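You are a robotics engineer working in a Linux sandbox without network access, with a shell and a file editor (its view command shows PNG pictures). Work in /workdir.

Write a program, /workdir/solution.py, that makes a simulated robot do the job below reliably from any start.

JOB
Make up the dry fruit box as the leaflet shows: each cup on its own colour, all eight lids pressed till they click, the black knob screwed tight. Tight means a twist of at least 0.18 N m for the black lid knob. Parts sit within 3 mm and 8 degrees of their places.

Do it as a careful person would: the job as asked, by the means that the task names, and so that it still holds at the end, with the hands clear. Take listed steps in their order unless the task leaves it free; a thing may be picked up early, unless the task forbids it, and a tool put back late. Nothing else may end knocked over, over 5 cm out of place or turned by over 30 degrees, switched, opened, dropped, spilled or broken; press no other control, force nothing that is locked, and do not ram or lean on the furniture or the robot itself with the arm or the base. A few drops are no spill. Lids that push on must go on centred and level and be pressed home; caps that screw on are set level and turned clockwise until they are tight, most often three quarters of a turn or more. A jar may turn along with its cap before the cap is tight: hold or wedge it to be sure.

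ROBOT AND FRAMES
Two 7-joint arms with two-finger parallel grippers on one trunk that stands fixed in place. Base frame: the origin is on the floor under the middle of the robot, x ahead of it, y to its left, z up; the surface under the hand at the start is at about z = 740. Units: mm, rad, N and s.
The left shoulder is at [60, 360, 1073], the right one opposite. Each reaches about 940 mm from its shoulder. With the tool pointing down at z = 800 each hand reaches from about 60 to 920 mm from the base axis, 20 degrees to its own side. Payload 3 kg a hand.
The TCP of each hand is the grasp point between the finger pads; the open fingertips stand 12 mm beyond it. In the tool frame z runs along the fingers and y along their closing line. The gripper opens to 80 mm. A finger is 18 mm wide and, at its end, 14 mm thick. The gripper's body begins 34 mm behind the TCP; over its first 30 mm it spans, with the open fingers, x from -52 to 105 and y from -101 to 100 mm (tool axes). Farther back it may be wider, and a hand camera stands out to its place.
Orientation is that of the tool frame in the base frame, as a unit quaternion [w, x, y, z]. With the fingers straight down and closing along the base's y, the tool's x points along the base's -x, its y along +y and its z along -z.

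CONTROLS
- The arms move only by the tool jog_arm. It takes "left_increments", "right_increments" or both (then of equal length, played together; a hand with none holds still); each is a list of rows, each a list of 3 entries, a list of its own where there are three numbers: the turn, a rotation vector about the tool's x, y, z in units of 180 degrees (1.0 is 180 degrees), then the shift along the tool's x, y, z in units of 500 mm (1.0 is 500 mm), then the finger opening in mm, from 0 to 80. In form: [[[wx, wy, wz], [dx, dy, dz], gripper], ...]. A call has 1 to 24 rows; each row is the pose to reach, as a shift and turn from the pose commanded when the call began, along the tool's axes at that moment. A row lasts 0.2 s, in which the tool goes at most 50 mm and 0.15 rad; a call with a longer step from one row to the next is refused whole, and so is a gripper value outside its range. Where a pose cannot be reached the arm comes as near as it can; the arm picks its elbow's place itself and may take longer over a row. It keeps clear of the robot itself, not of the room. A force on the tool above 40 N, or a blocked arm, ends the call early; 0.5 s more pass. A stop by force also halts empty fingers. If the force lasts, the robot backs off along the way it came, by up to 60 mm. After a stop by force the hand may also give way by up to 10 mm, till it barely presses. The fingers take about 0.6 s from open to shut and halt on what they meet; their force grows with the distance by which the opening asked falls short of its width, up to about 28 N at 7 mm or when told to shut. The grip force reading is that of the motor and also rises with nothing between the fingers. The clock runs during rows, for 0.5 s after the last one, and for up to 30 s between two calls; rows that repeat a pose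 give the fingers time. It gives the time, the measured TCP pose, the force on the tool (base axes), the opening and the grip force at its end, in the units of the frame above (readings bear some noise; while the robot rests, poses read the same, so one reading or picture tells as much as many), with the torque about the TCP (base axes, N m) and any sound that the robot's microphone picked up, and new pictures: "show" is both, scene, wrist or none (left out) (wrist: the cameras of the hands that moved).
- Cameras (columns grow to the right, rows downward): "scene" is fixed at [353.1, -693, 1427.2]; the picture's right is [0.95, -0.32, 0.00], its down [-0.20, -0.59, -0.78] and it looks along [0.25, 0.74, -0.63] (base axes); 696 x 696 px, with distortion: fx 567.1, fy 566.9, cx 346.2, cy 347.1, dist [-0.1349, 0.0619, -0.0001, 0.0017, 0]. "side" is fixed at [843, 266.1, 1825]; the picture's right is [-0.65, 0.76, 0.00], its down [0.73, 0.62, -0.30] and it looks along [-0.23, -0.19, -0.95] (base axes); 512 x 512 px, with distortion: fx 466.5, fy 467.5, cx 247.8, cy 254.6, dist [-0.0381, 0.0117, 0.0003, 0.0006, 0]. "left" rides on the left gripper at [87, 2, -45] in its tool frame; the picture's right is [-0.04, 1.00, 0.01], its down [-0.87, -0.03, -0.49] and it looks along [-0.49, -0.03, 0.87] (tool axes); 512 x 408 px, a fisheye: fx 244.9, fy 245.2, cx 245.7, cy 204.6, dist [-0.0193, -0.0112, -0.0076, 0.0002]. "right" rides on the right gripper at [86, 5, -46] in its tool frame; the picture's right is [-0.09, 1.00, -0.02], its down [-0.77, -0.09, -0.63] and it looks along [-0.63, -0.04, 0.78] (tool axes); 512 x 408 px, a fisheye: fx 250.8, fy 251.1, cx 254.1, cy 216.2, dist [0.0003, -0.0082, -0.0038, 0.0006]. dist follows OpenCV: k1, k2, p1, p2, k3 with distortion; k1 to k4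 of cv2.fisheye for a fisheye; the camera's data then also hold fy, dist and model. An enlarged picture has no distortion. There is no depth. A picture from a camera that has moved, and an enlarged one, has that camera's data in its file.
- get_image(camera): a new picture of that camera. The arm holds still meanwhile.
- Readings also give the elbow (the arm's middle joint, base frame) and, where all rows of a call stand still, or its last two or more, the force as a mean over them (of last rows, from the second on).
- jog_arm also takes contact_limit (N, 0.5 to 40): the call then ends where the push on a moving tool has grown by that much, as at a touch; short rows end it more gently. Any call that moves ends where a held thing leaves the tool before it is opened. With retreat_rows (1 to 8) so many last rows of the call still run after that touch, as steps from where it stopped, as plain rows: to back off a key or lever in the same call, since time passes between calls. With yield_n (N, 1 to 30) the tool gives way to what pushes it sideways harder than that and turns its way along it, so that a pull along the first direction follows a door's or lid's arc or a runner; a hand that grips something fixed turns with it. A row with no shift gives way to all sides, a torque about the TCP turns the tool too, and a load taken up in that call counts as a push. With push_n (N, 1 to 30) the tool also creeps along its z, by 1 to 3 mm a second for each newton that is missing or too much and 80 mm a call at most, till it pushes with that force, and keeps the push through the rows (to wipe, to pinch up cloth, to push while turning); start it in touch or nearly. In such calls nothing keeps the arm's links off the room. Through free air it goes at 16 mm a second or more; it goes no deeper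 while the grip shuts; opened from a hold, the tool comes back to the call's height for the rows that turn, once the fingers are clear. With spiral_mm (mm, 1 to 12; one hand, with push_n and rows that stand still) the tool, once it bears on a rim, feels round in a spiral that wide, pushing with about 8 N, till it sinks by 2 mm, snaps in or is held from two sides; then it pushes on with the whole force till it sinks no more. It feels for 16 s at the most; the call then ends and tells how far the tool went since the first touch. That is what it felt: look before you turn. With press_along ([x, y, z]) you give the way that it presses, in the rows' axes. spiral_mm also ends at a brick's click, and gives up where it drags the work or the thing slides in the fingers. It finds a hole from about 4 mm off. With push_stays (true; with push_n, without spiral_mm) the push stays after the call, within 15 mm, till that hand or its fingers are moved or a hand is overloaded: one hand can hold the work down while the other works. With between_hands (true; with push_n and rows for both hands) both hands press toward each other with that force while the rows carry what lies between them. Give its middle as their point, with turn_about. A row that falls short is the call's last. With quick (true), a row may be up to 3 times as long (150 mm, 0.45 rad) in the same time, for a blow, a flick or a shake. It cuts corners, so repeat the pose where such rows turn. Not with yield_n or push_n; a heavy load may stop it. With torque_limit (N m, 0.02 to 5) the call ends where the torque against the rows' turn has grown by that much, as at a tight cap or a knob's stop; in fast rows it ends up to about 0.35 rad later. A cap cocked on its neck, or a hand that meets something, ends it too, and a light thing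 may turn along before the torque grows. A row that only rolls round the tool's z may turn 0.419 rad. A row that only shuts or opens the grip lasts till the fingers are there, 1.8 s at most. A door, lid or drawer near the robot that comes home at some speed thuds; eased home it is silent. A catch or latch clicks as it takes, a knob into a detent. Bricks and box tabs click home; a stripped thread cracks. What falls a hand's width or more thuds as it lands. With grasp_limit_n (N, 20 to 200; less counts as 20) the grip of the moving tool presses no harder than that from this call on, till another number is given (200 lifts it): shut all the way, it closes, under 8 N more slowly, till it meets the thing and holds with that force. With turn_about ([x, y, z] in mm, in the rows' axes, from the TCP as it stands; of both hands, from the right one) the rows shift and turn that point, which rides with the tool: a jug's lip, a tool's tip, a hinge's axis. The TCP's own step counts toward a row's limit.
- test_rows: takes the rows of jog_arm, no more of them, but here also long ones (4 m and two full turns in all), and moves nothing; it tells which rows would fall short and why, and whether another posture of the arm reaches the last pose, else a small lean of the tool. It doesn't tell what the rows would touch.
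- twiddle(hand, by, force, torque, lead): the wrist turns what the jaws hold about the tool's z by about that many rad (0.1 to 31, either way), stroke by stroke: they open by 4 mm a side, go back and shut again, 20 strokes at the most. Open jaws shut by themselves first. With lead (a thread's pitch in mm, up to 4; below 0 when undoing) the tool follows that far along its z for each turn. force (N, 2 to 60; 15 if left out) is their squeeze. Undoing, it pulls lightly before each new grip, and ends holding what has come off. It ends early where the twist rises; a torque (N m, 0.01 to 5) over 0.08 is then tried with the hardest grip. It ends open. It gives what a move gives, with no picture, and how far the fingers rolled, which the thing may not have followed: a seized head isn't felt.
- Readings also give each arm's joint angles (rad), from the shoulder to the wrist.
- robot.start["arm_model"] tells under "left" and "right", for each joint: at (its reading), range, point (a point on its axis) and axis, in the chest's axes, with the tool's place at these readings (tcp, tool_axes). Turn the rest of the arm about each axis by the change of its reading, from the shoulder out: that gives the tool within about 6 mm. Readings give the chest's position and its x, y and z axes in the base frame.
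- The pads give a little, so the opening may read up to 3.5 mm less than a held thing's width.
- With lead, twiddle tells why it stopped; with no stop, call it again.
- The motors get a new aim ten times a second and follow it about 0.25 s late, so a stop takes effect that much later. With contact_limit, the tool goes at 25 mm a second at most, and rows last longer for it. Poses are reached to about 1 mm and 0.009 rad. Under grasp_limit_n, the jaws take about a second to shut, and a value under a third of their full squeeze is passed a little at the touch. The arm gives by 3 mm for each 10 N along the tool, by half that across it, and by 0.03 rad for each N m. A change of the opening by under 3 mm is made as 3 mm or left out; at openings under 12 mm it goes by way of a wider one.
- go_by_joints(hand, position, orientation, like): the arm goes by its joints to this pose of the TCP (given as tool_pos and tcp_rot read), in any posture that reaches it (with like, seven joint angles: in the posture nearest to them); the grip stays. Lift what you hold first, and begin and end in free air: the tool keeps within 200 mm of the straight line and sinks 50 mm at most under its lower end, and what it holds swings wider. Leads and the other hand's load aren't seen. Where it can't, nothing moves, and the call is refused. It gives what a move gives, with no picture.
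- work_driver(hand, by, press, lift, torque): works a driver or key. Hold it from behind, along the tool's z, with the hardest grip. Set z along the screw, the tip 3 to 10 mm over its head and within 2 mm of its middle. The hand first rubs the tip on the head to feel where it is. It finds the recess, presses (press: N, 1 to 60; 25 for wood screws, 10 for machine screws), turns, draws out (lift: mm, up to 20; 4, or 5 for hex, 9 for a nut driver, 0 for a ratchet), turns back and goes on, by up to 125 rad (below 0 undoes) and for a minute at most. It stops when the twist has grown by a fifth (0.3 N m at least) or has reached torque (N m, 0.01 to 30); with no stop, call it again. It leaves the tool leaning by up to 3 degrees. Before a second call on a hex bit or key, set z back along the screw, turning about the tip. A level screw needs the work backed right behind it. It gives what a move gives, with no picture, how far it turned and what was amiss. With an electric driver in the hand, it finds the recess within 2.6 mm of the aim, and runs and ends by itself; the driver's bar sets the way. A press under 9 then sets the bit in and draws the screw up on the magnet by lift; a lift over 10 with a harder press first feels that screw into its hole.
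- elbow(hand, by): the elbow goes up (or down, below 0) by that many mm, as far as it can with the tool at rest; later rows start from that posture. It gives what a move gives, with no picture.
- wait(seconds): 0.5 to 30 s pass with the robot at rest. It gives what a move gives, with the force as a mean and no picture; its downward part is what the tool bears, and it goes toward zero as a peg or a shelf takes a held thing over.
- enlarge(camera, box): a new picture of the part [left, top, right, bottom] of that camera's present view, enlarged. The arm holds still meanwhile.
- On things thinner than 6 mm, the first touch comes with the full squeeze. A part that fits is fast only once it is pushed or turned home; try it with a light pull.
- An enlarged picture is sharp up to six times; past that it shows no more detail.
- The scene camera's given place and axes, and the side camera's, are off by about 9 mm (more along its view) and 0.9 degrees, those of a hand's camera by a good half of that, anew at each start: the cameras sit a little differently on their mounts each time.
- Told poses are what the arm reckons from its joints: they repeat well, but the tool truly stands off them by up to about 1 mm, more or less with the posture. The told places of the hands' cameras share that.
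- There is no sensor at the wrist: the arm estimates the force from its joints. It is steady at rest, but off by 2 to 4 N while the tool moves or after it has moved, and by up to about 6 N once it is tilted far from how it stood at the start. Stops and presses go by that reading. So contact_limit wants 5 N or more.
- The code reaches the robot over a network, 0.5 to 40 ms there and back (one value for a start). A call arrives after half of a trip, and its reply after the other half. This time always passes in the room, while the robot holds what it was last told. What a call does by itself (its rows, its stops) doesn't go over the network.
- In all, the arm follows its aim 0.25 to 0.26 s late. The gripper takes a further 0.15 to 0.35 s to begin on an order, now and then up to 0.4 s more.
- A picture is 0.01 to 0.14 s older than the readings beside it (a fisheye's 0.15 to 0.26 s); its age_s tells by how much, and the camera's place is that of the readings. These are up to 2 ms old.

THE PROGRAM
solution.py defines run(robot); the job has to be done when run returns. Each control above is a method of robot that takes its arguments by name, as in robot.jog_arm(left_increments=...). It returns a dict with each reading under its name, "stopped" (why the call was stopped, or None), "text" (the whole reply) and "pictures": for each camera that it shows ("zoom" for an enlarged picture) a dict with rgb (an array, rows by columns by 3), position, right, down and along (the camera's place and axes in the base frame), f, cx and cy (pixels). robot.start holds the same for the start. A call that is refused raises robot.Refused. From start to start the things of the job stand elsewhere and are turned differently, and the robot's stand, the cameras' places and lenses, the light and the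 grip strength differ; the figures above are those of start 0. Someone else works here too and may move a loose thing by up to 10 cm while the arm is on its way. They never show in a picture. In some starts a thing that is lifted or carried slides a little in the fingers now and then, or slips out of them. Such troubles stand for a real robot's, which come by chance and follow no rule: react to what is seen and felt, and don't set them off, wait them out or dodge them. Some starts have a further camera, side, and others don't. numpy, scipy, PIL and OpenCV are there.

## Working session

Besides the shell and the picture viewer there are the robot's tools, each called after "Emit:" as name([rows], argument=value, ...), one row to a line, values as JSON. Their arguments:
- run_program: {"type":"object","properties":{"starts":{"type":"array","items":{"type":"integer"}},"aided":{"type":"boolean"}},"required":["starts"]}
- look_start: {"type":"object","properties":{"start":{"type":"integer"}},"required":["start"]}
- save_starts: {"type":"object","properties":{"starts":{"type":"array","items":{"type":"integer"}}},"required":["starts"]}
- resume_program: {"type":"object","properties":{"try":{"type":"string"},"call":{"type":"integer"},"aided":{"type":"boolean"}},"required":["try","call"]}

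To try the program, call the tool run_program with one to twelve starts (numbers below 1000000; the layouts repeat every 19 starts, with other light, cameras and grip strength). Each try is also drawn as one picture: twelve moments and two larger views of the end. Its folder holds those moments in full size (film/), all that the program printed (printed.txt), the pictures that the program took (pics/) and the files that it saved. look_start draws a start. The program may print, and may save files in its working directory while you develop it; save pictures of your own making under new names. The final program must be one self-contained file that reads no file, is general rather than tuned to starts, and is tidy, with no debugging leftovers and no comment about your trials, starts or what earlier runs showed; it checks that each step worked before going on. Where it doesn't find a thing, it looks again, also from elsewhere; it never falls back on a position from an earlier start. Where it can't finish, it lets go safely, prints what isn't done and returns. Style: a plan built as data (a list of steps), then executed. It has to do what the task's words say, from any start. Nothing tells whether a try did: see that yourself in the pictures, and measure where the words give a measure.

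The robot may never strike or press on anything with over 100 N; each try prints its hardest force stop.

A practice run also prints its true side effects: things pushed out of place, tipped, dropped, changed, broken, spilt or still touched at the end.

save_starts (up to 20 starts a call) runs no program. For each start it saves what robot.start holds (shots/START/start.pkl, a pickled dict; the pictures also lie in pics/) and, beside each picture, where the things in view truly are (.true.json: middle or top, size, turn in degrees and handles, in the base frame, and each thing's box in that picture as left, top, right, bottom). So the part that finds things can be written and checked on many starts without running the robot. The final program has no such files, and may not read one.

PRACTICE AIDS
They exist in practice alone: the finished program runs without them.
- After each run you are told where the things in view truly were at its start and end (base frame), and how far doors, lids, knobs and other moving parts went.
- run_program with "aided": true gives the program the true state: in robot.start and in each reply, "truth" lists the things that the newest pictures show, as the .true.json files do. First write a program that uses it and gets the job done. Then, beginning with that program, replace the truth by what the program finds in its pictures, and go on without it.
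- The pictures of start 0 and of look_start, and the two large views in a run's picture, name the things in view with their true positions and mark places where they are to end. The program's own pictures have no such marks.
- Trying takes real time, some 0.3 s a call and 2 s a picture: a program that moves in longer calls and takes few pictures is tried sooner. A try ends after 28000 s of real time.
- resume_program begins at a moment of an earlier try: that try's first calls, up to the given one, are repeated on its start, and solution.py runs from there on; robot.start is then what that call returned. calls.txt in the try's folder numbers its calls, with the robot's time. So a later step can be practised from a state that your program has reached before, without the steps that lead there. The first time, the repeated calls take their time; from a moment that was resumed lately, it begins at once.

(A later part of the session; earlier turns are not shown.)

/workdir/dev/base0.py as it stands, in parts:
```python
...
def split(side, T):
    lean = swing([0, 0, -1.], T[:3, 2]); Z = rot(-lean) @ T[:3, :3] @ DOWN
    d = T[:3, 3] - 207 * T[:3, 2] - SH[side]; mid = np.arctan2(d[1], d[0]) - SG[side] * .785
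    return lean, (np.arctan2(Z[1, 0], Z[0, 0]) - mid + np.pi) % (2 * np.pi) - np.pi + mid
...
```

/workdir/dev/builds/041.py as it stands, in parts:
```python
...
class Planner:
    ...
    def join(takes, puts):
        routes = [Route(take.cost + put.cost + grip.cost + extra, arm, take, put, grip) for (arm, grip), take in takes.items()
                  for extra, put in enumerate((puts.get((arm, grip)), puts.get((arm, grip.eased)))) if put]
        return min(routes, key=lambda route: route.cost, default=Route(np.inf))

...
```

Emit:
run_program(starts=[60024,60025,60026,60027,60028,60029,60030,60031,60032,60033,60034,60035])

```text
start 60024: the program ran to its end; ended at 913 s after 471 calls; force stops 0; side effects: none; picture: runs/041_start60024/film.png
truly, at the start (base frame, mm): red cashew cup middle [717.0, -178.0, 762.0], turned 136.0 degrees; blue almond cup middle [371.0, 467.0, 762.0], turned -99.0 degrees; yellow raisin cup middle [511.0, -274.0, 762.0], turned 118.0 degrees; purple pistachio cup middle [440.0, -146.0, 762.0], turned 69.0 degrees; orange cardamom cup middle [582.0, -145.0, 762.0], turned 152.0 degrees; green melon seed cup middle [417.0, 43.0, 762.0], turned -49.0 degrees; white date cup middle [653.0, -136.0, 762.0], turned -91.0 degrees; brass knob collar middle [434.0, -314.0, 746.0], turned 88.0 degrees; small clear cup lid middle [602.0, 278.0, 757.0], turned -1.0 degrees; small clear cup lid middle [530.0, 271.0, 757.0], turned -121.0 degrees; small clear cup lid middle [601.0, -235.0, 757.0], turned -46.0 degrees; small clear cup lid middle [394.0, 339.0, 757.0], turned 37.0 degrees; small clear cup lid middle [443.0, 270.0, 757.0], turned 109.0 degrees; small clear cup lid middle [426.0, 198.0, 757.0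], turned -10.0 degrees; small clear cup lid middle [620.0, -26.0, 757.0], turned -34.0 degrees; large window lid middle [546.0, 423.0, 761.0], turned 157.0 degrees
truly, at the end (base frame, mm): red cashew cup middle [574.0, 119.0, 766.0], turned 161.0 degrees; blue almond cup middle [637.0, 126.0, 766.0], turned 7.0 degrees; yellow raisin cup middle [611.0, 67.0, 766.0], turned 77.0 degrees; purple pistachio cup middle [548.0, 61.0, 766.0], turned 120.0 degrees; orange cardamom cup middle [510.0, 112.0, 766.0], turned 146.0 degrees; green melon seed cup middle [538.0, 171.0, 766.0], turned -103.0 degrees; white date cup middle [601.0, 176.0, 766.0], turned -20.0 degrees; brass knob collar middle [574.0, 119.0, 818.0], turned 154.0 degrees; small clear cup lid middle [548.0, 61.0, 790.0], turned 105.0 degrees; small clear cup lid middle [637.0, 126.0, 790.0], turned -58.0 degrees; small clear cup lid middle [538.0, 171.0, 790.0], turned -60.0 degrees; small clear cup lid middle [601.0, 176.0, 790.0], turned 36.0 degrees; small clear cup lid middle [510.0, 112.0, 790.0], turned 136.0 degrees; small clear cup lid middle [611.0, 67.0, 790.0], turned -20.0 degrees; small clear cup lid middle [574.0, 119.0, 790.0], turned -132.0 degrees; large window lid middle [574.0, 119.0, 815.0], turned 151.0 degrees
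red cup: the fingers did not close on it
red cup: it is no longer seen where it was
collar: the right hand did not get to where it was sent: stopped in row 7 (right hand): the held thing left the tool; the commanded pose is now the measured one
knob: twist 0.42 N m
The box is made up.

start 60025: the program ran to its end; ended at 782 s after 401 calls; force stops 0; side effects: none; picture: runs/041_start60025/film.png
truly, at the start (base frame, mm): red cashew cup middle [548.0, -335.0, 766.0], turned 160.0 degrees; blue almond cup middle [726.0, 205.0, 766.0], turned 25.0 degrees; yellow raisin cup middle [464.0, 68.0, 766.0], turned 103.0 degrees; purple pistachio cup middle [528.0, -70.0, 766.0], turned 148.0 degrees; orange cardamom cup middle [568.0, -282.0, 766.0], turned 145.0 degrees; green melon seed cup middle [554.0, 274.0, 766.0], turned -150.0 degrees; white date cup middle [496.0, -190.0, 766.0], turned 114.0 degrees; brass knob collar middle [432.0, -129.0, 755.0], turned 79.0 degrees; small clear cup lid middle [679.0, -146.0, 761.0], turned 165.0 degrees; small clear cup lid middle [656.0, 200.0, 761.0], turned 124.0 degrees; small clear cup lid middle [519.0, 470.0, 761.0], turned -88.0 degrees; small clear cup lid middle [556.0, 365.0, 761.0], turned -115.0 degrees; small clear cup lid middle [571.0, -167.0, 761.0], turned 19.0 degrees; small clear cup lid middle [713.0, -311.0, 761.0], turned -153.0 degrees; small clear cup lid middle [543.0, 148.0, 761.0], turned -2.0 degrees; large window lid middle [698.0, 349.0, 765.0], turned 95.0 degrees
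truly, at the end (base frame, mm): red cashew cup middle [657.0, 59.0, 769.0], turned 127.0 degrees; blue almond cup middle [714.0, 50.0, 769.0], turned 14.0 degrees; yellow raisin cup middle [677.0, 5.0, 769.0], turned -155.0 degrees; purple pistachio cup middle [620.0, 14.0, 769.0], turned 166.0 degrees; orange cardamom cup middle [600.0, 68.0, 769.0], turned 131.0 degrees; green melon seed cup middle [636.0, 112.0, 769.0], turned 145.0 degrees; white date cup middle [693.0, 103.0, 769.0], turned -3.0 degrees; brass knob collar middle [657.0, 58.0, 816.0], turned 82.0 degrees; small clear cup lid middle [677.0, 5.0, 791.0], turned 133.0 degrees; small clear cup lid middle [714.0, 50.0, 791.0], turned -154.0 degrees; small clear cup lid middle [636.0, 112.0, 791.0], turned -129.0 degrees; small clear cup lid middle [600.0, 68.0, 791.0], turned -119.0 degrees; small clear cup lid middle [620.0, 14.0, 791.0], turned 44.0 degrees; small clear cup lid middle [693.0, 103.0, 791.0], turned -126.0 degrees; small clear cup lid middle [657.0, 59.0, 791.0], turned 20.0 degrees; large window lid middle [657.0, 59.0, 814.0], turned 88.0 degrees
knob: twist 0.39 N m
The box is made up.

start 60026: the program ran to its end; ended at 962 s after 482 calls; force stops 0; side effects: none; picture: runs/041_start60026/film.png
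truly, at the start (base frame, mm): red cashew cup middle [719.0, 301.0, 777.0], turned -160.0 degrees; blue almond cup middle [566.0, 127.0, 777.0], turned 4.0 degrees; yellow raisin cup middle [704.0, -198.0, 777.0], turned 56.0 degrees; purple pistachio cup middle [740.0, -116.0, 777.0], turned -36.0 degrees; orange cardamom cup middle [844.0, -235.0, 777.0], turned 107.0 degrees; green melon seed cup middle [622.0, 403.0, 777.0], turned -14.0 degrees; white date cup middle [732.0, -280.0, 765.0], turned 144.0 degrees; brass knob collar middle [553.0, -91.0, 767.0], turned -114.0 degrees; small clear cup lid middle [823.0, 253.0, 773.0], turned 81.0 degrees; small clear cup lid middle [620.0, 334.0, 773.0], turned -20.0 degrees; small clear cup lid middle [598.0, 479.0, 773.0], turned -112.0 degrees; small clear cup lid middle [743.0, -27.0, 773.0], turned 71.0 degrees; small clear cup lid middle [605.0, 13.0, 773.0], turned -17.0 degrees; small clear cup lid middle [605.0, 208.0, 773.0], turned -20.0 degrees; small clear cup lid middle [815.0, -54.0, 773.0], turned -132.0 degrees; large window lid middle [760.0, 431.0, 777.0], turned 43.0 degrees
truly, at the end (base frame, mm): red cashew cup middle [761.0, 137.0, 781.0], turned -162.0 degrees; blue almond cup middle [819.0, 131.0, 781.0], turned -7.0 degrees; yellow raisin cup middle [785.0, 84.0, 781.0], turned -108.0 degrees; purple pistachio cup middle [727.0, 90.0, 781.0], turned -161.0 degrees; orange cardamom cup middle [703.0, 143.0, 781.0], turned 89.0 degrees; green melon seed cup middle [737.0, 190.0, 781.0], turned -79.0 degrees; white date cup middle [796.0, 184.0, 781.0], turned 45.0 degrees; brass knob collar middle [761.0, 137.0, 828.0], turned -121.0 degrees; small clear cup lid middle [761.0,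 137.0, 803.0], turned -145.0 degrees; small clear cup lid middle [796.0, 184.0, 803.0], turned 0.0 degrees; small clear cup lid middle [737.0, 190.0, 803.0], turned -143.0 degrees; small clear cup lid middle [785.0, 84.0, 803.0], turned -6.0 degrees; small clear cup lid middle [727.0, 90.0, 803.0], turned 11.0 degrees; small clear cup lid middle [819.0, 131.0, 803.0], turned -47.0 degrees; small clear cup lid middle [703.0, 143.0, 803.0], turned -138.0 degrees; large window lid middle [761.0, 137.0, 826.0], turned 38.0 degrees
blue cup: it did not come up with the hand
blue cup: the left hand did not get to where it was sent: stopped in row 4 (left hand): the held thing left the tool; the commanded pose is now the measured one
yellow cup: the left hand did not get to where it was sent: stopped in row 8 (left hand): the held thing left the tool; the commanded pose is now the measured one
knob: twist 0.40 N m
The box is made up.

start 60027: the program ran to its end; ended at 901 s after 454 calls; force stops 0; side effects: none; picture: runs/041_start60027/film.png
truly, at the start (base frame, mm): red cashew cup middle [612.0, -334.0, 774.0], turned -6.0 degrees; blue almond cup middle [446.0, -395.0, 774.0], turned -165.0 degrees; yellow raisin cup middle [414.0, -283.0, 774.0], turned 158.0 degrees; purple pistachio cup middle [502.0, -229.0, 774.0], turned 39.0 degrees; orange cardamom cup middle [475.0, -299.0, 774.0], turned -13.0 degrees; green melon seed cup middle [352.0, -437.0, 774.0], turned 28.0 degrees; white date cup middle [529.0, -482.0, 774.0], turned 109.0 degrees; brass knob collar middle [354.0, -191.0, 763.0], turned 29.0 degrees; small clear cup lid middle [663.0, 11.0, 769.0], turned -39.0 degrees; small clear cup lid middle [597.0, 43.0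, 769.0], turned 38.0 degrees; small clear cup lid middle [523.0, 285.0, 769.0], turned 12.0 degrees; small clear cup lid middle [497.0, 195.0, 769.0], turned 81.0 degrees; small clear cup lid middle [488.0, 116.0, 769.0], turned 123.0 degrees; small clear cup lid middle [464.0, 10.0, 769.0], turned 51.0 degrees; small clear cup lid middle [323.0, -302.0, 769.0], turned -170.0 degrees; large window lid middle [639.0, 178.0, 773.0], turned 83.0 degrees
truly, at the end (base frame, mm): red cashew cup middle [580.0, -100.0, 777.0], turned -11.0 degrees; blue almond cup middle [635.0, -115.0, 777.0], turned 173.0 degrees; yellow raisin cup middle [594.0, -155.0, 777.0], turned 98.0 degrees; purple pistachio cup middle [539.0, -140.0, 777.0], turned 127.0 degrees; orange cardamom cup middle [525.0, -86.0, 777.0], turned -37.0 degrees; green melon seed cup middle [565.0, -45.0, 777.0], turned -28.0 degrees; white date cup middle [620.0, -60.0, 777.0], turned 164.0 degrees; brass knob collar middle [579.0, -100.0, 824.0], turned 36.0 degrees; small clear cup lid middle [580.0, -100.0, 799.0], turned -59.0 degrees; small clear cup lid middle [635.0, -115.0, 799.0], turned 121.0 degrees; small clear cup lid middle [565.0, -45.0, 799.0], turned -26.0 degrees; small clear cup lid middle [525.0, -86.0, 799.0], turned 102.0 degrees; small clear cup lid middle [539.0, -140.0, 799.0], turned 132.0 degrees; small clear cup lid middle [594.0, -155.0, 799.0], turned 17.0 degrees; small clear cup lid middle [620.0, -60.0, 799.0], turned -134.0 degrees; large window lid middle [580.0, -100.0, 822.0], turned 80.0 degrees
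red cup: the fingers did not close on it
red cup: it is no longer seen where it was
knob: twist 0.29 N m
The box is made up.

start 60028: the program ran to its end; ended at 831 s after 422 calls; force stops 0; side effects: none; picture: runs/041_start60028/film.png
truly, at the start (base frame, mm): red cashew cup middle [595.0, -240.0, 758.0], turned 110.0 degrees; blue almond cup middle [539.0, 428.0, 758.0], turned 13.0 degrees; yellow raisin cup middle [794.0, -108.0, 758.0], turned 139.0 degrees; purple pistachio cup middle [820.0, 181.0, 758.0], turned -107.0 degrees; orange cardamom cup middle [568.0, 129.0, 758.0], turned -93.0 degrees; green melon seed cup middle [559.0, 63.0, 758.0], turned 123.0 degrees; white date cup middle [679.0, -194.0, 758.0], turned 2.0 degrees; brass knob collar middle [515.0, -46.0, 748.0], turned -89.0 degrees; small clear cup lid middle [542.0, -127.0, 754.0], turned -88.0 degrees; small clear cup lid middle [700.0, 216.0, 754.0], turned 97.0 degrees; small clear cup lid middle [749.0, -193.0, 754.0], turned 38.0 degrees; small clear cup lid middle [813.0, -305.0, 754.0], turned -12.0 degrees; small clear cup lid middle [606.0, 212.0, 754.0], turned 150.0 degrees; small clear cup lid middle [592.0, 323.0, 754.0], turned 120.0 degrees; small clear cup lid middle [718.0, -126.0, 754.0], turned -135.0 degrees; large window lid middle [752.0, 347.0, 758.0], turned -141.0 degrees
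truly, at the end (base frame, mm): red cashew cup middle [714.0, 49.0, 762.0], turned 124.0 degrees; blue almond cup middle [773.0, 47.0, 762.0], turned 17.0 degrees; yellow raisin cup middle [742.0, -3.0, 762.0], turned 98.0 degrees; purple pistachio cup middle [683.0, -2.0, 762.0], turned 79.0 degrees; orange cardamom cup middle [655.0, 50.0, 762.0], turned -60.0 degrees; green melon seed cup middle [686.0, 100.0, 762.0], turned 65.0 degrees; white date cup middle [745.0, 99.0, 762.0], turned -109.0 degrees; brass knob collar middle [714.0, 48.0, 810.0], turned -85.0 degrees; small clear cup lid middle [655.0, 50.0, 784.0], turned -86.0 degrees; small clear cup lid middle [714.0, 49.0, 784.0], turned 155.0 degrees; small clear cup lid middle [683.0, -2.0, 784.0], turned 73.0 degrees; small clear cup lid middle [686.0, 100.0, 784.0], turned 77.0 degrees; small clear cup lid middle [742.0, -3.0, 784.0], turned 130.0 degrees; small clear cup lid middle [745.0, 99.0, 784.0], turned 153.0 degrees; small clear cup lid middle [773.0, 47.0, 784.0], turned 161.0 degrees; large window lid middle [714.0, 49.0, 808.0], turned -134.0 degrees
red cup: the right hand did not get to where it was sent: stopped in row 14 (right hand): the held thing left the tool; the commanded pose is now the measured one
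lid of the purple cup: it is no longer seen where it was
knob: twist 0.36 N m
The box is made up.

start 60029: the program ran to its end; ended at 811 s after 416 calls; force stops 1, the hardest at 40 N; side effects: none; picture: runs/041_start60029/film.png
truly, at the start (base frame, mm): red cashew cup middle [603.0, -212.0, 765.0], turned -70.0 degrees; blue almond cup middle [690.0, -275.0, 765.0], turned 64.0 degrees; yellow raisin cup middle [482.0, -343.0, 765.0], turned -26.0 degrees; purple pistachio cup middle [499.0, -211.0, 765.0], turned -165.0 degrees; orange cardamom cup middle [688.0, -465.0, 765.0], turned -42.0 degrees; green melon seed cup middle [610.0, -304.0, 765.0], turned -151.0 degrees; white date cup middle [576.0, -383.0, 765.0], turned 148.0 degrees; brass knob collar middle [423.0, -131.0, 749.0], turned -105.0 degrees; small clear cup lid middle [716.0, 62.0, 760.0], turned 138.0 degrees; small clear cup lid middle [632.0, 69.0, 760.0], turned -74.0 degrees; small clear cup lid middle [523.0, 268.0, 760.0], turned -134.0 degrees; small clear cup lid middle [523.0, 188.0, 760.0], turned 57.0 degrees; small clear cup lid middle [531.0, 114.0, 760.0], turned -57.0 degrees; small clear cup lid middle [496.0, 10.0, 760.0], turned 52.0 degrees; small clear cup lid middle [479.0, -84.0, 760.0], turned 118.0 degrees; large window lid middle [683.0, 209.0, 765.0], turned -142.0 degrees
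truly, at the end (base frame, mm): red cashew cup middle [640.0, -77.0, 769.0], turned -131.0 degrees; blue almond cup middle [703.0, -83.0, 769.0], turned 88.0 degrees; yellow raisin cup middle [667.0, -135.0, 769.0], turned 79.0 degrees; purple pistachio cup middle [603.0, -130.0, 769.0], turned -122.0 degrees; orange cardamom cup middle [576.0, -72.0, 769.0], turned -64.0 degrees; green melon seed cup middle [613.0, -20.0, 769.0], turned -47.0 degrees; white date cup middle [677.0, -25.0, 769.0], turned -153.0 degrees; brass knob collar middle [639.0, -78.0, 821.0], turned -88.0 degrees; small clear cup lid middle [703.0, -83.0, 793.0], turned -94.0 degrees; small clear cup lid middle [640.0, -77.0, 793.0], turned 13.0 degrees; small clear cup lid middle [613.0, -20.0, 793.0], turned -173.0 degrees; small clear cup lid middle [677.0, -25.0, 793.0], turned 72.0 degrees; small clear cup lid middle [576.0, -72.0, 793.0], turned -75.0 degrees; small clear cup lid middle [603.0, -130.0, 793.0], turned 78.0 degrees; small clear cup lid middle [667.0, -135.0, 793.0], turned 51.0 degrees; large window lid middle [640.0, -78.0, 818.0], turned -149.0 degrees
lid of the yellow cup: it is no longer seen where it was
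knob: twist 0.51 N m
The box is made up.

start 60030: the program ran to its end; ended at 805 s after 409 calls; force stops 0; side effects: none; picture: runs/041_start60030/film.png
truly, at the start (base frame, mm): red cashew cup middle [780.0, -181.0, 777.0], turned 0.0 degrees; blue almond cup middle [653.0, -267.0, 777.0], turned 20.0 degrees; yellow raisin cup middle [734.0, -269.0, 777.0], turned 88.0 degrees; purple pistachio cup middle [573.0, -333.0, 777.0], turned 130.0 degrees; orange cardamom cup middle [757.0, -426.0, 765.0], turned 95.0 degrees; green melon seed cup middle [707.0, -171.0, 777.0], turned -79.0 degrees; white date cup middle [589.0, -152.0, 777.0], turned 160.0 degrees; brass knob collar middle [512.0, -30.0, 766.0], turned -72.0 degrees; small clear cup lid middle [793.0, 117.0, 772.0], turned 85.0 degrees; small clear cup lid middle [724.0, 149.0, 772.0], turned 153.0 degrees; small clear cup lid middle [612.0, 453.0, 767.0], turned 161.0 degrees; small clear cup lid middle [608.0, 296.0, 772.0], turned 171.0 degrees; small clear cup lid middle [590.0, 203.0, 772.0], turned -6.0 degrees; small clear cup lid middle [575.0, 130.0, 772.0], turned -35.0 degrees; small clear cup lid middle [541.0, 29.0, 772.0], turned 130.0 degrees; large window lid middle [773.0, 306.0, 777.0], turned -108.0 degrees
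truly, at the end (base frame, mm): red cashew cup middle [718.0, 4.0, 781.0], turned 10.0 degrees; blue almond cup middle [776.0, -4.0, 781.0], turned 11.0 degrees; yellow raisin cup middle [739.0, -50.0, 781.0], turned -175.0 degrees; purple pistachio cup middle [682.0, -41.0, 781.0], turned 160.0 degrees; orange cardamom cup middle [661.0, 13.0, 781.0], turned 92.0 degrees; green melon seed cup middle [697.0, 59.0, 781.0], turned 33.0 degrees; white date cup middle [754.0, 51.0, 781.0], turned 15.0 degrees; brass knob collar middle [718.0, 4.0, 828.0], turned -70.0 degrees; small clear cup lid middle [718.0, 4.0, 802.0], turned -165.0 degrees; small clear cup lid middle [776.0, -4.0, 802.0], turned -156.0 degrees; small clear cup lid middle [697.0, 59.0, 802.0], turned 40.0 degrees; small clear cup lid middle [754.0, 51.0, 802.0], turned -174.0 degrees; small clear cup lid middle [661.0, 13.0, 802.0], turned -12.0 degrees; small clear cup lid middle [682.0, -41.0, 802.0], turned -2.0 degrees; small clear cup lid middle [739.0, -50.0, 802.0], turned 99.0 degrees; large window lid middle [718.0, 5.0, 825.0], turned -114.0 degrees
knob: twist 0.29 N m
The box is made up.

start 60031: the program ran to its end; ended at 744 s after 410 calls; force stops 0; side effects: none; picture: runs/041_start60031/film.png
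truly, at the start (base frame, mm): red cashew cup middle [590.0, 9.0, 766.0], turned 31.0 degrees; blue almond cup middle [687.0, -103.0, 766.0], turned -134.0 degrees; yellow raisin cup middle [526.0, -11.0, 766.0], turned 65.0 degrees; purple pistachio cup middle [597.0, -102.0, 766.0], turned -141.0 degrees; orange cardamom cup middle [499.0, -97.0, 766.0], turned 113.0 degrees; green melon seed cup middle [575.0, 89.0, 766.0], turned 124.0 degrees; white date cup middle [692.0, 42.0, 766.0], turned 136.0 degrees; brass knob collar middle [424.0, 130.0, 755.0], turned 117.0 degrees; small clear cup lid middle [653.0, 383.0, 761.0], turned -137.0 degrees; small clear cup lid middle [571.0, 384.0, 761.0], turned 136.0 degrees; small clear cup lid middle [383.0, 573.0, 761.0], turned 40.0 degrees; small clear cup lid middle [432.0, 474.0, 761.0], turned 130.0 degrees; small clear cup lid middle [439.0, 388.0, 761.0], turned -36.0 degrees; small clear cup lid middle [445.0, 285.0, 761.0], turned 11.0 degrees; small clear cup lid middle [447.0, 199.0, 761.0], turned -14.0 degrees; large window lid middle [564.0, 549.0, 766.0], turned -2.0 degrees
truly, at the end (base frame, mm): red cashew cup middle [602.0, 237.0, 770.0], turned 47.0 degrees; blue almond cup middle [665.0, 245.0, 770.0], turned -126.0 degrees; yellow raisin cup middle [641.0, 187.0, 770.0], turned 138.0 degrees; purple pistachio cup middle [579.0, 178.0, 770.0], turned -85.0 degrees; orange cardamom cup middle [541.0, 227.0, 770.0], turned 124.0 degrees; green melon seed cup middle [565.0, 285.0, 770.0], turned 134.0 degrees; white date cup middle [627.0, 294.0, 770.0], turned 34.0 degrees; brass knob collar middle [603.0, 236.0, 821.0], turned 114.0 degrees; small clear cup lid middle [641.0, 187.0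, 794.0], turned -31.0 degrees; small clear cup lid middle [602.0, 237.0, 794.0], turned -159.0 degrees; small clear cup lid middle [565.0, 285.0, 794.0], turned 16.0 degrees; small clear cup lid middle [627.0, 294.0, 794.0], turned 163.0 degrees; small clear cup lid middle [541.0, 227.0, 794.0], turned -22.0 degrees; small clear cup lid middle [579.0, 178.0, 794.0], turned 50.0 degrees; small clear cup lid middle [665.0, 245.0, 794.0], turned -22.0 degrees; large window lid middle [603.0, 236.0, 818.0], turned -10.0 degrees
yellow cup: the left hand did not get to where it was sent: stopped in row 6 (left hand): the held thing left the tool; the commanded pose is now the measured one
knob: twist 0.44 N m
The box is made up.

start 60032: the program ran to its end; ended at 890 s after 440 calls; force stops 0; side effects: none; picture: runs/041_start60032/film.png
truly, at the start (base frame, mm): red cashew cup middle [731.0, -198.0, 763.0], turned 175.0 degrees; blue almond cup middle [551.0, 75.0, 763.0], turned -55.0 degrees; yellow raisin cup middle [690.0, 137.0, 763.0], turned 79.0 degrees; purple pistachio cup middle [766.0, 107.0, 763.0], turned -69.0 degrees; orange cardamom cup middle [555.0, -296.0, 763.0], turned 55.0 degrees; green melon seed cup middle [585.0, 234.0, 763.0], turned 114.0 degrees; white date cup middle [523.0, -190.0, 763.0], turned 3.0 degrees; brass knob collar middle [527.0, -84.0, 752.0], turned 95.0 degrees; small clear cup lid middle [595.0, -399.0, 758.0], turned 144.0 degrees; small clear cup lid middle [555.0, -15.0, 758.0], turned 125.0 degrees; small clear cup lid middle [555.0, 320.0, 758.0], turned 66.0 degrees; small clear cup lid middle [690.0, -375.0, 758.0], turned 151.0 degrees; small clear cup lid middle [592.0,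 142.0, 758.0], turned -122.0 degrees; small clear cup lid middle [787.0, -360.0, 758.0], turned 47.0 degrees; small clear cup lid middle [679.0, -255.0, 758.0], turned -117.0 degrees; large window lid middle [750.0, 262.0, 762.0], turned 116.0 degrees
truly, at the end (base frame, mm): red cashew cup middle [716.0, -31.0, 766.0], turned 172.0 degrees; blue almond cup middle [778.0, -31.0, 766.0], turned -49.0 degrees; yellow raisin cup middle [747.0, -84.0, 766.0], turned 35.0 degrees; purple pistachio cup middle [686.0, -84.0, 766.0], turned -60.0 degrees; orange cardamom cup middle [655.0, -31.0, 766.0], turned 46.0 degrees; green melon seed cup middle [686.0, 22.0, 766.0], turned 57.0 degrees; white date cup middle [747.0, 22.0, 766.0], turned 76.0 degrees; brass knob collar middle [717.0, -31.0, 816.0], turned 94.0 degrees; small clear cup lid middle [686.0, 22.0, 789.0], turned 120.0 degrees; small clear cup lid middle [716.0, -31.0, 789.0], turned 132.0 degrees; small clear cup lid middle [747.0, 22.0, 789.0], turned 119.0 degrees; small clear cup lid middle [655.0, -31.0, 789.0], turned 155.0 degrees; small clear cup lid middle [778.0, -31.0, 789.0], turned -113.0 degrees; small clear cup lid middle [686.0, -84.0, 789.0], turned 80.0 degrees; small clear cup lid middle [747.0, -84.0, 789.0], turned -150.0 degrees; large window lid middle [716.0, -31.0, 814.0], turned 123.0 degrees
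white cup: it is no longer seen where it was
lid of the white cup: it did not click
knob: twist 0.36 N m
The box is made up.

start 60033: the program ran to its end; ended at 923 s after 433 calls; force stops 0; side effects: none; picture: runs/041_start60033/film.png
truly, at the start (base frame, mm): red cashew cup middle [671.0, -255.0, 761.0], turned -171.0 degrees; blue almond cup middle [833.0, 83.0, 761.0], turned -164.0 degrees; yellow raisin cup middle [687.0, -178.0, 761.0], turned 92.0 degrees; purple pistachio cup middle [649.0, 395.0, 761.0], turned -111.0 degrees; orange cardamom cup middle [557.0, -42.0, 761.0], turned 100.0 degrees; green melon seed cup middle [726.0, -330.0, 761.0], turned -179.0 degrees; white date cup middle [668.0, -439.0, 761.0], turned 173.0 degrees; brass knob collar middle [509.0, -103.0, 749.0], turned -94.0 degrees; small clear cup lid middle [634.0, 189.0, 756.0], turned -6.0 degrees; small clear cup lid middle [745.0, 130.0, 756.0], turned -132.0 degrees; small clear cup lid middle [573.0, -207.0, 756.0], turned -80.0 degrees; small clear cup lid middle [639.0, 277.0, 756.0], turned 78.0 degrees; small clear cup lid middle [786.0, -239.0, 756.0], turned -158.0 degrees; small clear cup lid middle [577.0, 82.0, 756.0], turned -150.0 degrees; small clear cup lid middle [745.0, -407.0, 756.0], turned -122.0 degrees; large window lid middle [800.0, 269.0, 760.0], turned 170.0 degrees
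truly, at the end (base frame, mm): red cashew cup middle [735.0, -38.0, 765.0], turned 155.0 degrees; blue almond cup middle [798.0, -53.0, 765.0], turned -128.0 degrees; yellow raisin cup middle [753.0, -101.0, 765.0], turned -111.0 degrees; purple pistachio cup middle [689.0, -85.0, 765.0], turned -73.0 degrees; orange cardamom cup middle [672.0, -22.0, 765.0], turned 76.0 degrees; green melon seed cup middle [717.0, 26.0, 765.0], turned -67.0 degrees; white date cup middle [781.0, 9.0, 765.0], turned -141.0 degrees; brass knob collar middle [735.0, -38.0, 818.0], turned -95.0 degrees; small clear cup lid middle [672.0, -22.0, 789.0], turned 1.0 degrees; small clear cup lid middle [735.0, -38.0, 789.0], turned -53.0 degrees; small clear cup lid middle [689.0, -85.0, 789.0], turned -66.0 degrees; small clear cup lid middle [781.0, 9.0, 789.0], turned 63.0 degrees; small clear cup lid middle [753.0, -101.0, 789.0], turned -157.0 degrees; small clear cup lid middle [798.0, -53.0, 789.0], turned -141.0 degrees; small clear cup lid middle [717.0, 26.0, 789.0], turned -150.0 degrees; large window lid middle [735.0, -38.0, 815.0], turned 168.0 degrees
green cup: it did not come up with the hand
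knob: twist 0.52 N m
The box is made up.

start 60034: the program ran to its end; ended at 853 s after 416 calls; force stops 1, the hardest at 40 N; side effects: none; picture: runs/041_start60034/film.png
truly, at the start (base frame, mm): red cashew cup middle [625.0, -288.0, 768.0], turned 10.0 degrees; blue almond cup middle [727.0, -24.0, 768.0], turned 123.0 degrees; yellow raisin cup middle [543.0, -140.0, 768.0], turned 70.0 degrees; purple pistachio cup middle [529.0, -73.0, 768.0], turned 40.0 degrees; orange cardamom cup middle [752.0, -240.0, 768.0], turned 132.0 degrees; green melon seed cup middle [600.0, -51.0, 768.0], turned -88.0 degrees; white date cup middle [641.0, -223.0, 768.0], turned -48.0 degrees; brass knob collar middle [475.0, -180.0, 757.0], turned 22.0 degrees; small clear cup lid middle [664.0, 262.0, 763.0], turned 18.0 degrees; small clear cup lid middle [568.0, 258.0, 763.0], turned -63.0 degrees; small clear cup lid middle [345.0, 514.0, 758.0], turned -163.0 degrees; small clear cup lid middle [451.0, 376.0, 763.0], turned 154.0 degrees; small clear cup lid middle [448.0, 294.0, 763.0], turned -6.0 degrees; small clear cup lid middle [482.0, 175.0, 763.0], turned 112.0 degrees; small clear cup lid middle [447.0, 100.0, 763.0], turned 144.0 degrees; large window lid middle [582.0, 443.0, 768.0], turned -170.0 degrees
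truly, at the end (base frame, mm): red cashew cup middle [619.0, 123.0, 772.0], turned -17.0 degrees; blue almond cup middle [680.0, 133.0, 772.0], turned 140.0 degrees; yellow raisin cup middle [658.0, 75.0, 772.0], turned 43.0 degrees; purple pistachio cup middle [598.0, 65.0, 772.0], turned 93.0 degrees; orange cardamom cup middle [558.0, 113.0, 772.0], turned 129.0 degrees; green melon seed cup middle [580.0, 170.0, 772.0], turned -111.0 degrees; white date cup middle [641.0, 180.0, 772.0], turned 30.0 degrees; brass knob collar middle [619.0, 123.0, 822.0], turned 16.0 degrees; small clear cup lid middle [658.0, 75.0, 795.0], turned 136.0 degrees; small clear cup lid middle [680.0, 133.0, 795.0], turned -13.0 degrees; small clear cup lid middle [580.0, 170.0, 795.0], turned -124.0 degrees; small clear cup lid middle [641.0, 180.0, 795.0], turned -169.0 degrees; small clear cup lid middle [558.0, 113.0, 795.0], turned -12.0 degrees; small clear cup lid middle [619.0, 123.0, 795.0], turned 118.0 degrees; small clear cup lid middle [598.0, 65.0, 795.0], turned 175.0 degrees; large window lid middle [619.0, 123.0, 819.0], turned -175.0 degrees
white cup: the right hand did not get to where it was sent: stopped in row 4 (right hand): the held thing left the tool; the commanded pose is now the measured one
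knob: twist 0.31 N m
The box is made up.

start 60035: the program ran to its end; ended at 783 s after 408 calls; force stops 0; side effects: none; picture: runs/041_start60035/film.png
truly, at the start (base frame, mm): red cashew cup middle [664.0, 422.0, 775.0], turned -174.0 degrees; blue almond cup middle [553.0, 89.0, 775.0], turned 29.0 degrees; yellow raisin cup middle [459.0, 422.0, 775.0], turned 174.0 degrees; purple pistachio cup middle [577.0, 425.0, 775.0], turned -57.0 degrees; orange cardamom cup middle [621.0, -135.0, 775.0], turned -170.0 degrees; green melon seed cup middle [647.0, -18.0, 775.0], turned 158.0 degrees; white date cup middle [750.0, -69.0, 775.0], turned -78.0 degrees; brass knob collar middle [459.0, -47.0, 753.0], turned -136.0 degrees; small clear cup lid middle [636.0, 80.0, 770.0], turned 141.0 degrees; small clear cup lid middle [706.0, 123.0, 770.0], turned 51.0 degrees; small clear cup lid middle [405.0, 644.0, 770.0], turned 34.0 degrees; small clear cup lid middle [405.0, 570.0, 770.0], turned 46.0 degrees; small clear cup lid middle [553.0, 6.0, 770.0], turned 140.0 degrees; small clear cup lid middle [446.0, 339.0, 770.0], turned 142.0 degrees; small clear cup lid middle [438.0, 198.0, 770.0], turned -16.0 degrees; large window lid middle [591.0, 573.0, 774.0], turned -165.0 degrees
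truly, at the end (base frame, mm): red cashew cup middle [630.0, 271.0, 779.0], turned -99.0 degrees; blue almond cup middle [690.0, 281.0, 779.0], turned 11.0 degrees; yellow raisin cup middle [668.0, 222.0, 779.0], turned 159.0 degrees; purple pistachio cup middle [608.0, 214.0, 779.0], turned 45.0 degrees; orange cardamom cup middle [570.0, 261.0, 779.0], turned -179.0 degrees; green melon seed cup middle [592.0, 319.0, 779.0], turned 100.0 degrees; white date cup middle [653.0, 328.0, 779.0], turned 14.0 degrees; brass knob collar middle [630.0, 271.0, 829.0], turned -138.0 degrees; small clear cup lid middle [668.0, 222.0, 802.0], turned 161.0 degrees; small clear cup lid middle [630.0, 271.0, 802.0], turned 63.0 degrees; small clear cup lid middle [592.0, 319.0, 802.0], turned 11.0 degrees; small clear cup lid middle [653.0, 328.0, 802.0], turned 88.0 degrees; small clear cup lid middle [570.0, 261.0, 802.0], turned 134.0 degrees; small clear cup lid middle [690.0, 281.0, 802.0], turned 140.0 degrees; small clear cup lid middle [608.0, 214.0, 802.0], turned 16.0 degrees; large window lid middle [630.0, 271.0, 826.0], turned -173.0 degrees
lid of the white cup: the fingers did not close on it
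lid of the white cup: it is no longer seen where it was
knob: twist 0.36 N m
The box is made up.
```

```bash
cd /workdir; python3 - <<'EOF'
import glob
from PIL import Image, ImageDraw
ims=[]
for d in sorted(glob.glob('runs/041_*')):
    z=sorted(glob.glob(d+'/pics/*zoom*.png'))
    im=Image.open(z[-1]).convert('RGB').resize((340,340))
    ImageDraw.Draw(im).text((4,4),d[-5:]+' '+z[-1].split('/')[-1],fill=(255,0,0))
    ims.append(im)
W=Image.new('RGB',(340*4,340*3))
for i,im in enumerate(ims): W.paste(im,(340*(i%4),340*(i//4)))
W.save('/tmp/z041.png')
EOF
ls runs/041_start60029; head -5 runs/041_start60029/calls.txt | cut -c1-250; for r in 041_start60029 041_start60034 034_start60011; do echo == $r; grep -n -i -B4 -A2 '40 N' runs/$r/calls.txt | cut -c1-250; done; grep -c -i 'click\|snap' runs/041_*/calls.txt
```

```text
calls.txt
film
film.png
pics
printed.txt
solution.py
1 2.4 s jog_arm
2 4.7 s jog_arm
3 4.7 s get_image
4 8.9 s jog_arm
5 12.9 s jog_arm
== 041_start60029
== 041_start60034
== 034_start60011
runs/041_start60024/calls.txt:0
runs/041_start60025/calls.txt:0
runs/041_start60026/calls.txt:0
runs/041_start60027/calls.txt:0
runs/041_start60028/calls.txt:0
runs/041_start60029/calls.txt:0
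runs/041_start60030/calls.txt:0
runs/041_start60031/calls.txt:0
runs/041_start60032/calls.txt:0
runs/041_start60033/calls.txt:0
runs/041_start60034/calls.txt:0
runs/041_start60035/calls.txt:0
```

View /tmp/z041.png

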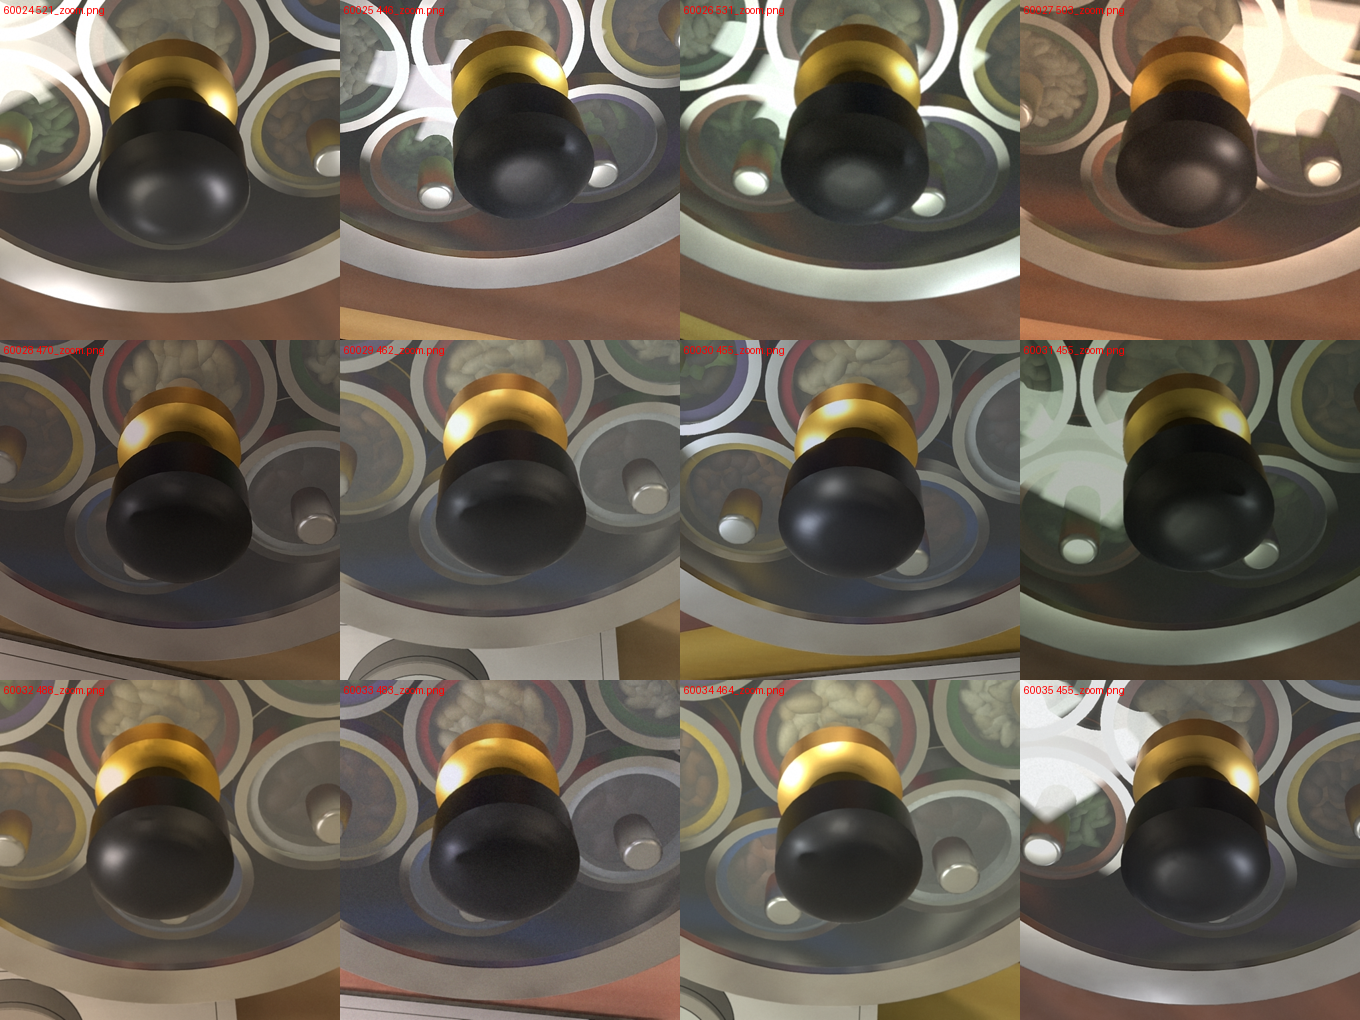

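```bash
cd /workdir; python3 - <<'EOF'
for r in ('041_start60029','041_start60034'):
    L=[l.split() for l in open(f'runs/{r}/calls.txt')]
    print('==',r); t=0; line=''
    for n,s,_,name,*rest in L:
        d=float(s)-t; t=float(s)
        if int(n)<75: continue
        if name in('enlarge','get_image'): 
            line+=' |'
            if len(line)>130: print(line); line=f'{n}:'
        else: line+=f' {d:.1f}'+('T' if name=='twiddle' else '')+(' '.join(rest))
    print(line)
EOF
grep -l 'passed its limit at 40' runs/*/printed.txt | tail -20
```

```text
== 041_start60029
 1.3 2.5 1.9 1.3 3.1 | | 1.2 2.7 1.9 1.9 1.5 1.4 1.1 | | 4.5 4.1 | 1.7 2.9 1.9 1.1 4.1 | | | 1.3 1.7 2.1 2.9 2.7 1.4 1.3 | 6.7 3.5 |
112: 1.7 1.5 1.9 1.3 2.5 | | 1.3 2.7 1.7 1.5 2.5 2.4 1.4 1.5 | | 5.3 | 1.6 1.3 1.9 1.3 4.3 | | 1.1 2.7 2.4 1.4 1.4 1.0 | | 4.3 5.0 |
149: 1.7 1.6 1.9 1.3 5.1 | | | 1.3 1.8 2.4 2.9 2.7 1.3 1.5 | 4.9 4.0 | 3.6 | 2.8 1.1 6.4 | 1.7 1.3 1.9 1.3 3.3 | | | 1.4 1.6 2.4 2.9 3.0 1.3 1.5 |
190: 5.2 | 1.7 1.3 1.7 1.3 2.5 | | 1.2 2.7 1.9 1.5 2.5 2.4 1.3 1.1 | | 6.1 | 1.6 1.3 1.9 1.1 3.9 | | 1.2 2.7 2.0 1.8 1.4 1.4 1.0 | |
227: 4.1 3.9 | 1.6 1.3 1.9 1.2 2.7 | | | 1.3 1.9 2.1 2.9 2.2 1.4 1.7 | 2.7 | 1.6 1.5 2.1 1.1 3.2 | | | 1.3 1.7 2.1 2.9 2.8 1.3 1.3 |
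264: 7.3 3.0 | 1.6 1.3 2.6 1.1 3.7 | | 1.3 2.7 1.9 1.6 2.5 2.5 1.9 1.3 1.5 | | 6.0 | 1.6 1.3 1.9 1.1 4.3 | | 1.3 2.7 1.8 1.7 2.5 4.3 1.5 1.3 1.1 |
304: | 4.5 | 1.6 1.3 2.2 1.2 3.0 | | | 1.3 1.7 2.1 1.1 2.9 2.6 1.3 1.3 | 4.6 3.1 | 1.6 1.7 1.9 1.3 3.3 | | | 1.4 1.7 2.1 2.9 2.8 1.3 1.7 |
343: 2.7 | 2.0 1.5 1.9 1.1 3.1 | | 1.5 0.9 2.3 1.6 2.9 2.5 1.5 1.3 | 2.7 | 1.6 1.3 1.9 1.1 3.2 | | | 1.3 0.9 3.4 1.1 1.9 1.3 1.1 | |
380: 4.4 2.7 | 1.9 1.7 1.9 1.1 4.4 | | | 2.3 1.3 0.9 2.0 1.4 3.3 62.1T 64.0T 0.7 0.7 0.7 0.7 0.7 0.7 0.7 0.7 2.3 0.7 0.7 0.7 2.3 1.3 1.1 |
415: 4.5
== 041_start60034
 2.1 1.3 3.9 | | 1.2 2.9 2.6 1.5 1.3 1.1 | | 5.0 3.3 | 1.8 2.7 1.9 1.3 2.5 | | | 1.3 1.7 2.1 2.9 3.0 1.3 1.7 | 4.9 | 1.7 1.5 1.9 1.1 2.3 |
114: | 1.2 2.5 1.9 1.4 2.5 3.0 1.5 1.3 1.1 | | 5.8 | 1.7 1.3 1.7 1.3 2.9 | | 1.3 2.5 1.6 1.7 2.5 3.3 1.7 1.3 1.1 | | 2.4 | 1.8 2.7 1.9 1.1 2.9 |
154: | | 1.4 1.6 2.2 2.9 3.0 1.3 1.1 | 5.1 | 1.2 2.7 1.9 1.3 4.9 | | | 1.3 1.7 2.1 2.9 2.8 1.3 1.3 | 7.0 3.7 | 1.7 1.2 2.0 1.0 3.0 |
191: | 1.2 2.7 2.3 2.3 1.3 1.1 | | 6.4 | 1.7 1.3 1.9 1.1 3.9 | | 1.3 2.5 1.9 2.1 1.9 1.3 1.3 | | 2.0 | 1.7 1.3 1.9 1.3 2.5 | | | 1.4 1.5 2.4 2.9 2.7 1.3 1.7 |
236: 4.7 2.9 | 1.6 1.3 1.9 1.3 2.7 | | | 1.3 1.7 2.2 2.9 2.6 1.3 1.3 | 5.9 3.5 | 1.6 1.3 1.9 1.3 1.3 1.3 1.1 2.9 | 6.7 | 1.6 1.3 1.9 1.3 3.7 |
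275: | 1.3 2.5 2.3 1.7 1.3 1.1 | | 8.9 4.3 | 6.0 | 1.6 1.3 1.9 1.3 2.9 | | 1.2 2.7 1.7 1.7 2.5 2.2 1.7 1.3 1.1 | | 3.2 | 1.6 1.3 1.9 1.3 3.1 |
315: | | 1.4 1.7 2.1 2.9 2.2 1.3 1.3 | 6.1 | 1.9 1.7 2.1 1.1 4.1 | | | 1.3 1.8 2.1 2.9 2.1 1.5 1.3 | 2.7 | 1.4 1.5 1.9 1.2 3.3 | | 1.5 0.9 1.8 1.5 3.0 3.1 1.3 1.5 |
361: 4.4 4.0 | 1.6 1.3 1.9 1.3 3.7 | | | 1.3 0.9 3.3 1.7 1.3 1.1 | | 3.2 | 1.8 1.5 1.9 1.1 4.3 | | | 2.1 1.3 0.9 2.1 1.7 3.3 69.3T 66.3T 48.2T 0.7 0.7 0.7 0.7 0.7 0.7 0.7 0.7 2.3 0.7 0.8 0.7 2.5 1.3 1.1 |
415: 5.3
runs/039_start60020/printed.txt
runs/040_start60014/printed.txt
```

```bash
cd /workdir; cmp solution.py dev/final_041.py && cat > solution.py <<'EOF'
def run(robot):
    print([l for l in robot.start["text"].splitlines() if "stop" in l or "heard" in l or l.startswith("t:")])
EOF
```

```text
(no output)
```

Emit:
resume_program(try="041_start60029", call=395)

```text
start 60029: the program ran to its end; ended at 661 s after 0 calls; force stops 1, the hardest at 40 N; side effects: df knob is still touched; picture: runs/042_start60029/film.png
truly, at the start (base frame, mm): red cashew cup middle [603.0, -212.0, 765.0], turned -70.0 degrees; blue almond cup middle [690.0, -275.0, 765.0], turned 64.0 degrees; yellow raisin cup middle [482.0, -343.0, 765.0], turned -26.0 degrees; purple pistachio cup middle [499.0, -211.0, 765.0], turned -165.0 degrees; orange cardamom cup middle [688.0, -465.0, 765.0], turned -42.0 degrees; green melon seed cup middle [610.0, -304.0, 765.0], turned -151.0 degrees; white date cup middle [576.0, -383.0, 765.0], turned 148.0 degrees; brass knob collar middle [423.0, -131.0, 749.0], turned -105.0 degrees; small clear cup lid middle [716.0, 62.0, 760.0], turned 138.0 degrees; small clear cup lid middle [632.0, 69.0,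 760.0], turned -74.0 degrees; small clear cup lid middle [523.0, 268.0, 760.0], turned -134.0 degrees; small clear cup lid middle [523.0, 188.0, 760.0], turned 57.0 degrees; small clear cup lid middle [531.0, 114.0, 760.0], turned -57.0 degrees; small clear cup lid middle [496.0, 10.0, 760.0], turned 52.0 degrees; small clear cup lid middle [479.0, -84.0, 760.0], turned 118.0 degrees; large window lid middle [683.0, 209.0, 765.0], turned -142.0 degrees
truly, at the end (base frame, mm): red cashew cup middle [639.0, -77.0, 769.0], turned -131.0 degrees; blue almond cup middle [703.0, -83.0, 769.0], turned 88.0 degrees; yellow raisin cup middle [667.0, -136.0, 769.0], turned 79.0 degrees; purple pistachio cup middle [603.0, -130.0, 769.0], turned -122.0 degrees; orange cardamom cup middle [576.0, -72.0, 769.0], turned -64.0 degrees; green melon seed cup middle [612.0, -20.0, 769.0], turned -47.0 degrees; white date cup middle [677.0, -26.0, 769.0], turned -153.0 degrees; brass knob collar middle [639.0, -78.0, 821.0], turned -87.0 degrees; small clear cup lid middle [703.0, -83.0, 793.0], turned -94.0 degrees; small clear cup lid middle [639.0, -77.0, 793.0], turned 14.0 degrees; small clear cup lid middle [612.0, -20.0, 793.0], turned -173.0 degrees; small clear cup lid middle [677.0, -26.0, 793.0], turned 73.0 degrees; small clear cup lid middle [576.0, -72.0, 793.0], turned -75.0 degrees; small clear cup lid middle [603.0, -130.0, 793.0], turned 78.0 degrees; small clear cup lid middle [667.0, -136.0, 793.0], turned 51.0 degrees; large window lid middle [639.0, -78.0, 818.0], turned -148.0 degrees
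['t: 660.6', 'stops so far: 1, the hardest at 40 N', "stopped in row 7 (right hand): the force on the tool changed by as much as was asked; the commanded pose now lies on the row's line, as far along as the tool got"]
```

Emit:
resume_program(try="041_start60029", call=343)

```text
start 60029: the program ran to its end; ended at 586 s after 0 calls; force stops 0; side effects: none; picture: runs/043_start60029/film.png
truly, at the start (base frame, mm): red cashew cup middle [603.0, -212.0, 765.0], turned -70.0 degrees; blue almond cup middle [690.0, -275.0, 765.0], turned 64.0 degrees; yellow raisin cup middle [482.0, -343.0, 765.0], turned -26.0 degrees; purple pistachio cup middle [499.0, -211.0, 765.0], turned -165.0 degrees; orange cardamom cup middle [688.0, -465.0, 765.0], turned -42.0 degrees; green melon seed cup middle [610.0, -304.0, 765.0], turned -151.0 degrees; white date cup middle [576.0, -383.0, 765.0], turned 148.0 degrees; brass knob collar middle [423.0, -131.0, 749.0], turned -105.0 degrees; small clear cup lid middle [716.0, 62.0, 760.0], turned 138.0 degrees; small clear cup lid middle [632.0, 69.0, 760.0], turned -74.0 degrees; small clear cup lid middle [523.0, 268.0, 760.0], turned -134.0 degrees; small clear cup lid middle [523.0, 188.0, 760.0], turned 57.0 degrees; small clear cup lid middle [531.0, 114.0, 760.0], turned -57.0 degrees; small clear cup lid middle [496.0, 10.0, 760.0], turned 52.0 degrees; small clear cup lid middle [479.0, -84.0, 760.0], turned 118.0 degrees; large window lid middle [683.0, 209.0, 765.0], turned -142.0 degrees
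truly, at the end (base frame, mm): red cashew cup middle [640.0, -77.0, 769.0], turned -131.0 degrees; blue almond cup middle [703.0, -82.0, 769.0], turned 88.0 degrees; yellow raisin cup middle [666.0, -134.0, 769.0], turned 79.0 degrees; purple pistachio cup middle [602.0, -129.0, 769.0], turned -121.0 degrees; orange cardamom cup middle [576.0, -71.0, 769.0], turned -64.0 degrees; green melon seed cup middle [612.0, -20.0, 769.0], turned -47.0 degrees; white date cup middle [676.0, -25.0, 769.0], turned -153.0 degrees; brass knob collar middle [423.0, -131.0, 749.0], turned -105.0 degrees; small clear cup lid middle [703.0, -82.0, 793.0], turned -94.0 degrees; small clear cup lid middle [640.0, -77.0, 793.0], turned 14.0 degrees; small clear cup lid middle [612.0, -20.0, 793.0], turned -173.0 degrees; small clear cup lid middle [676.0, -25.0, 793.0], turned 73.0 degrees; small clear cup lid middle [576.0, -71.0, 793.0], turned -75.0 degrees; small clear cup lid middle [602.0, -129.0, 793.0], turned 78.0 degrees; small clear cup lid middle [666.0, -134.0, 793.0], turned 52.0 degrees; large window lid middle [683.0, 209.0, 765.0], turned -142.0 degrees
[]
```

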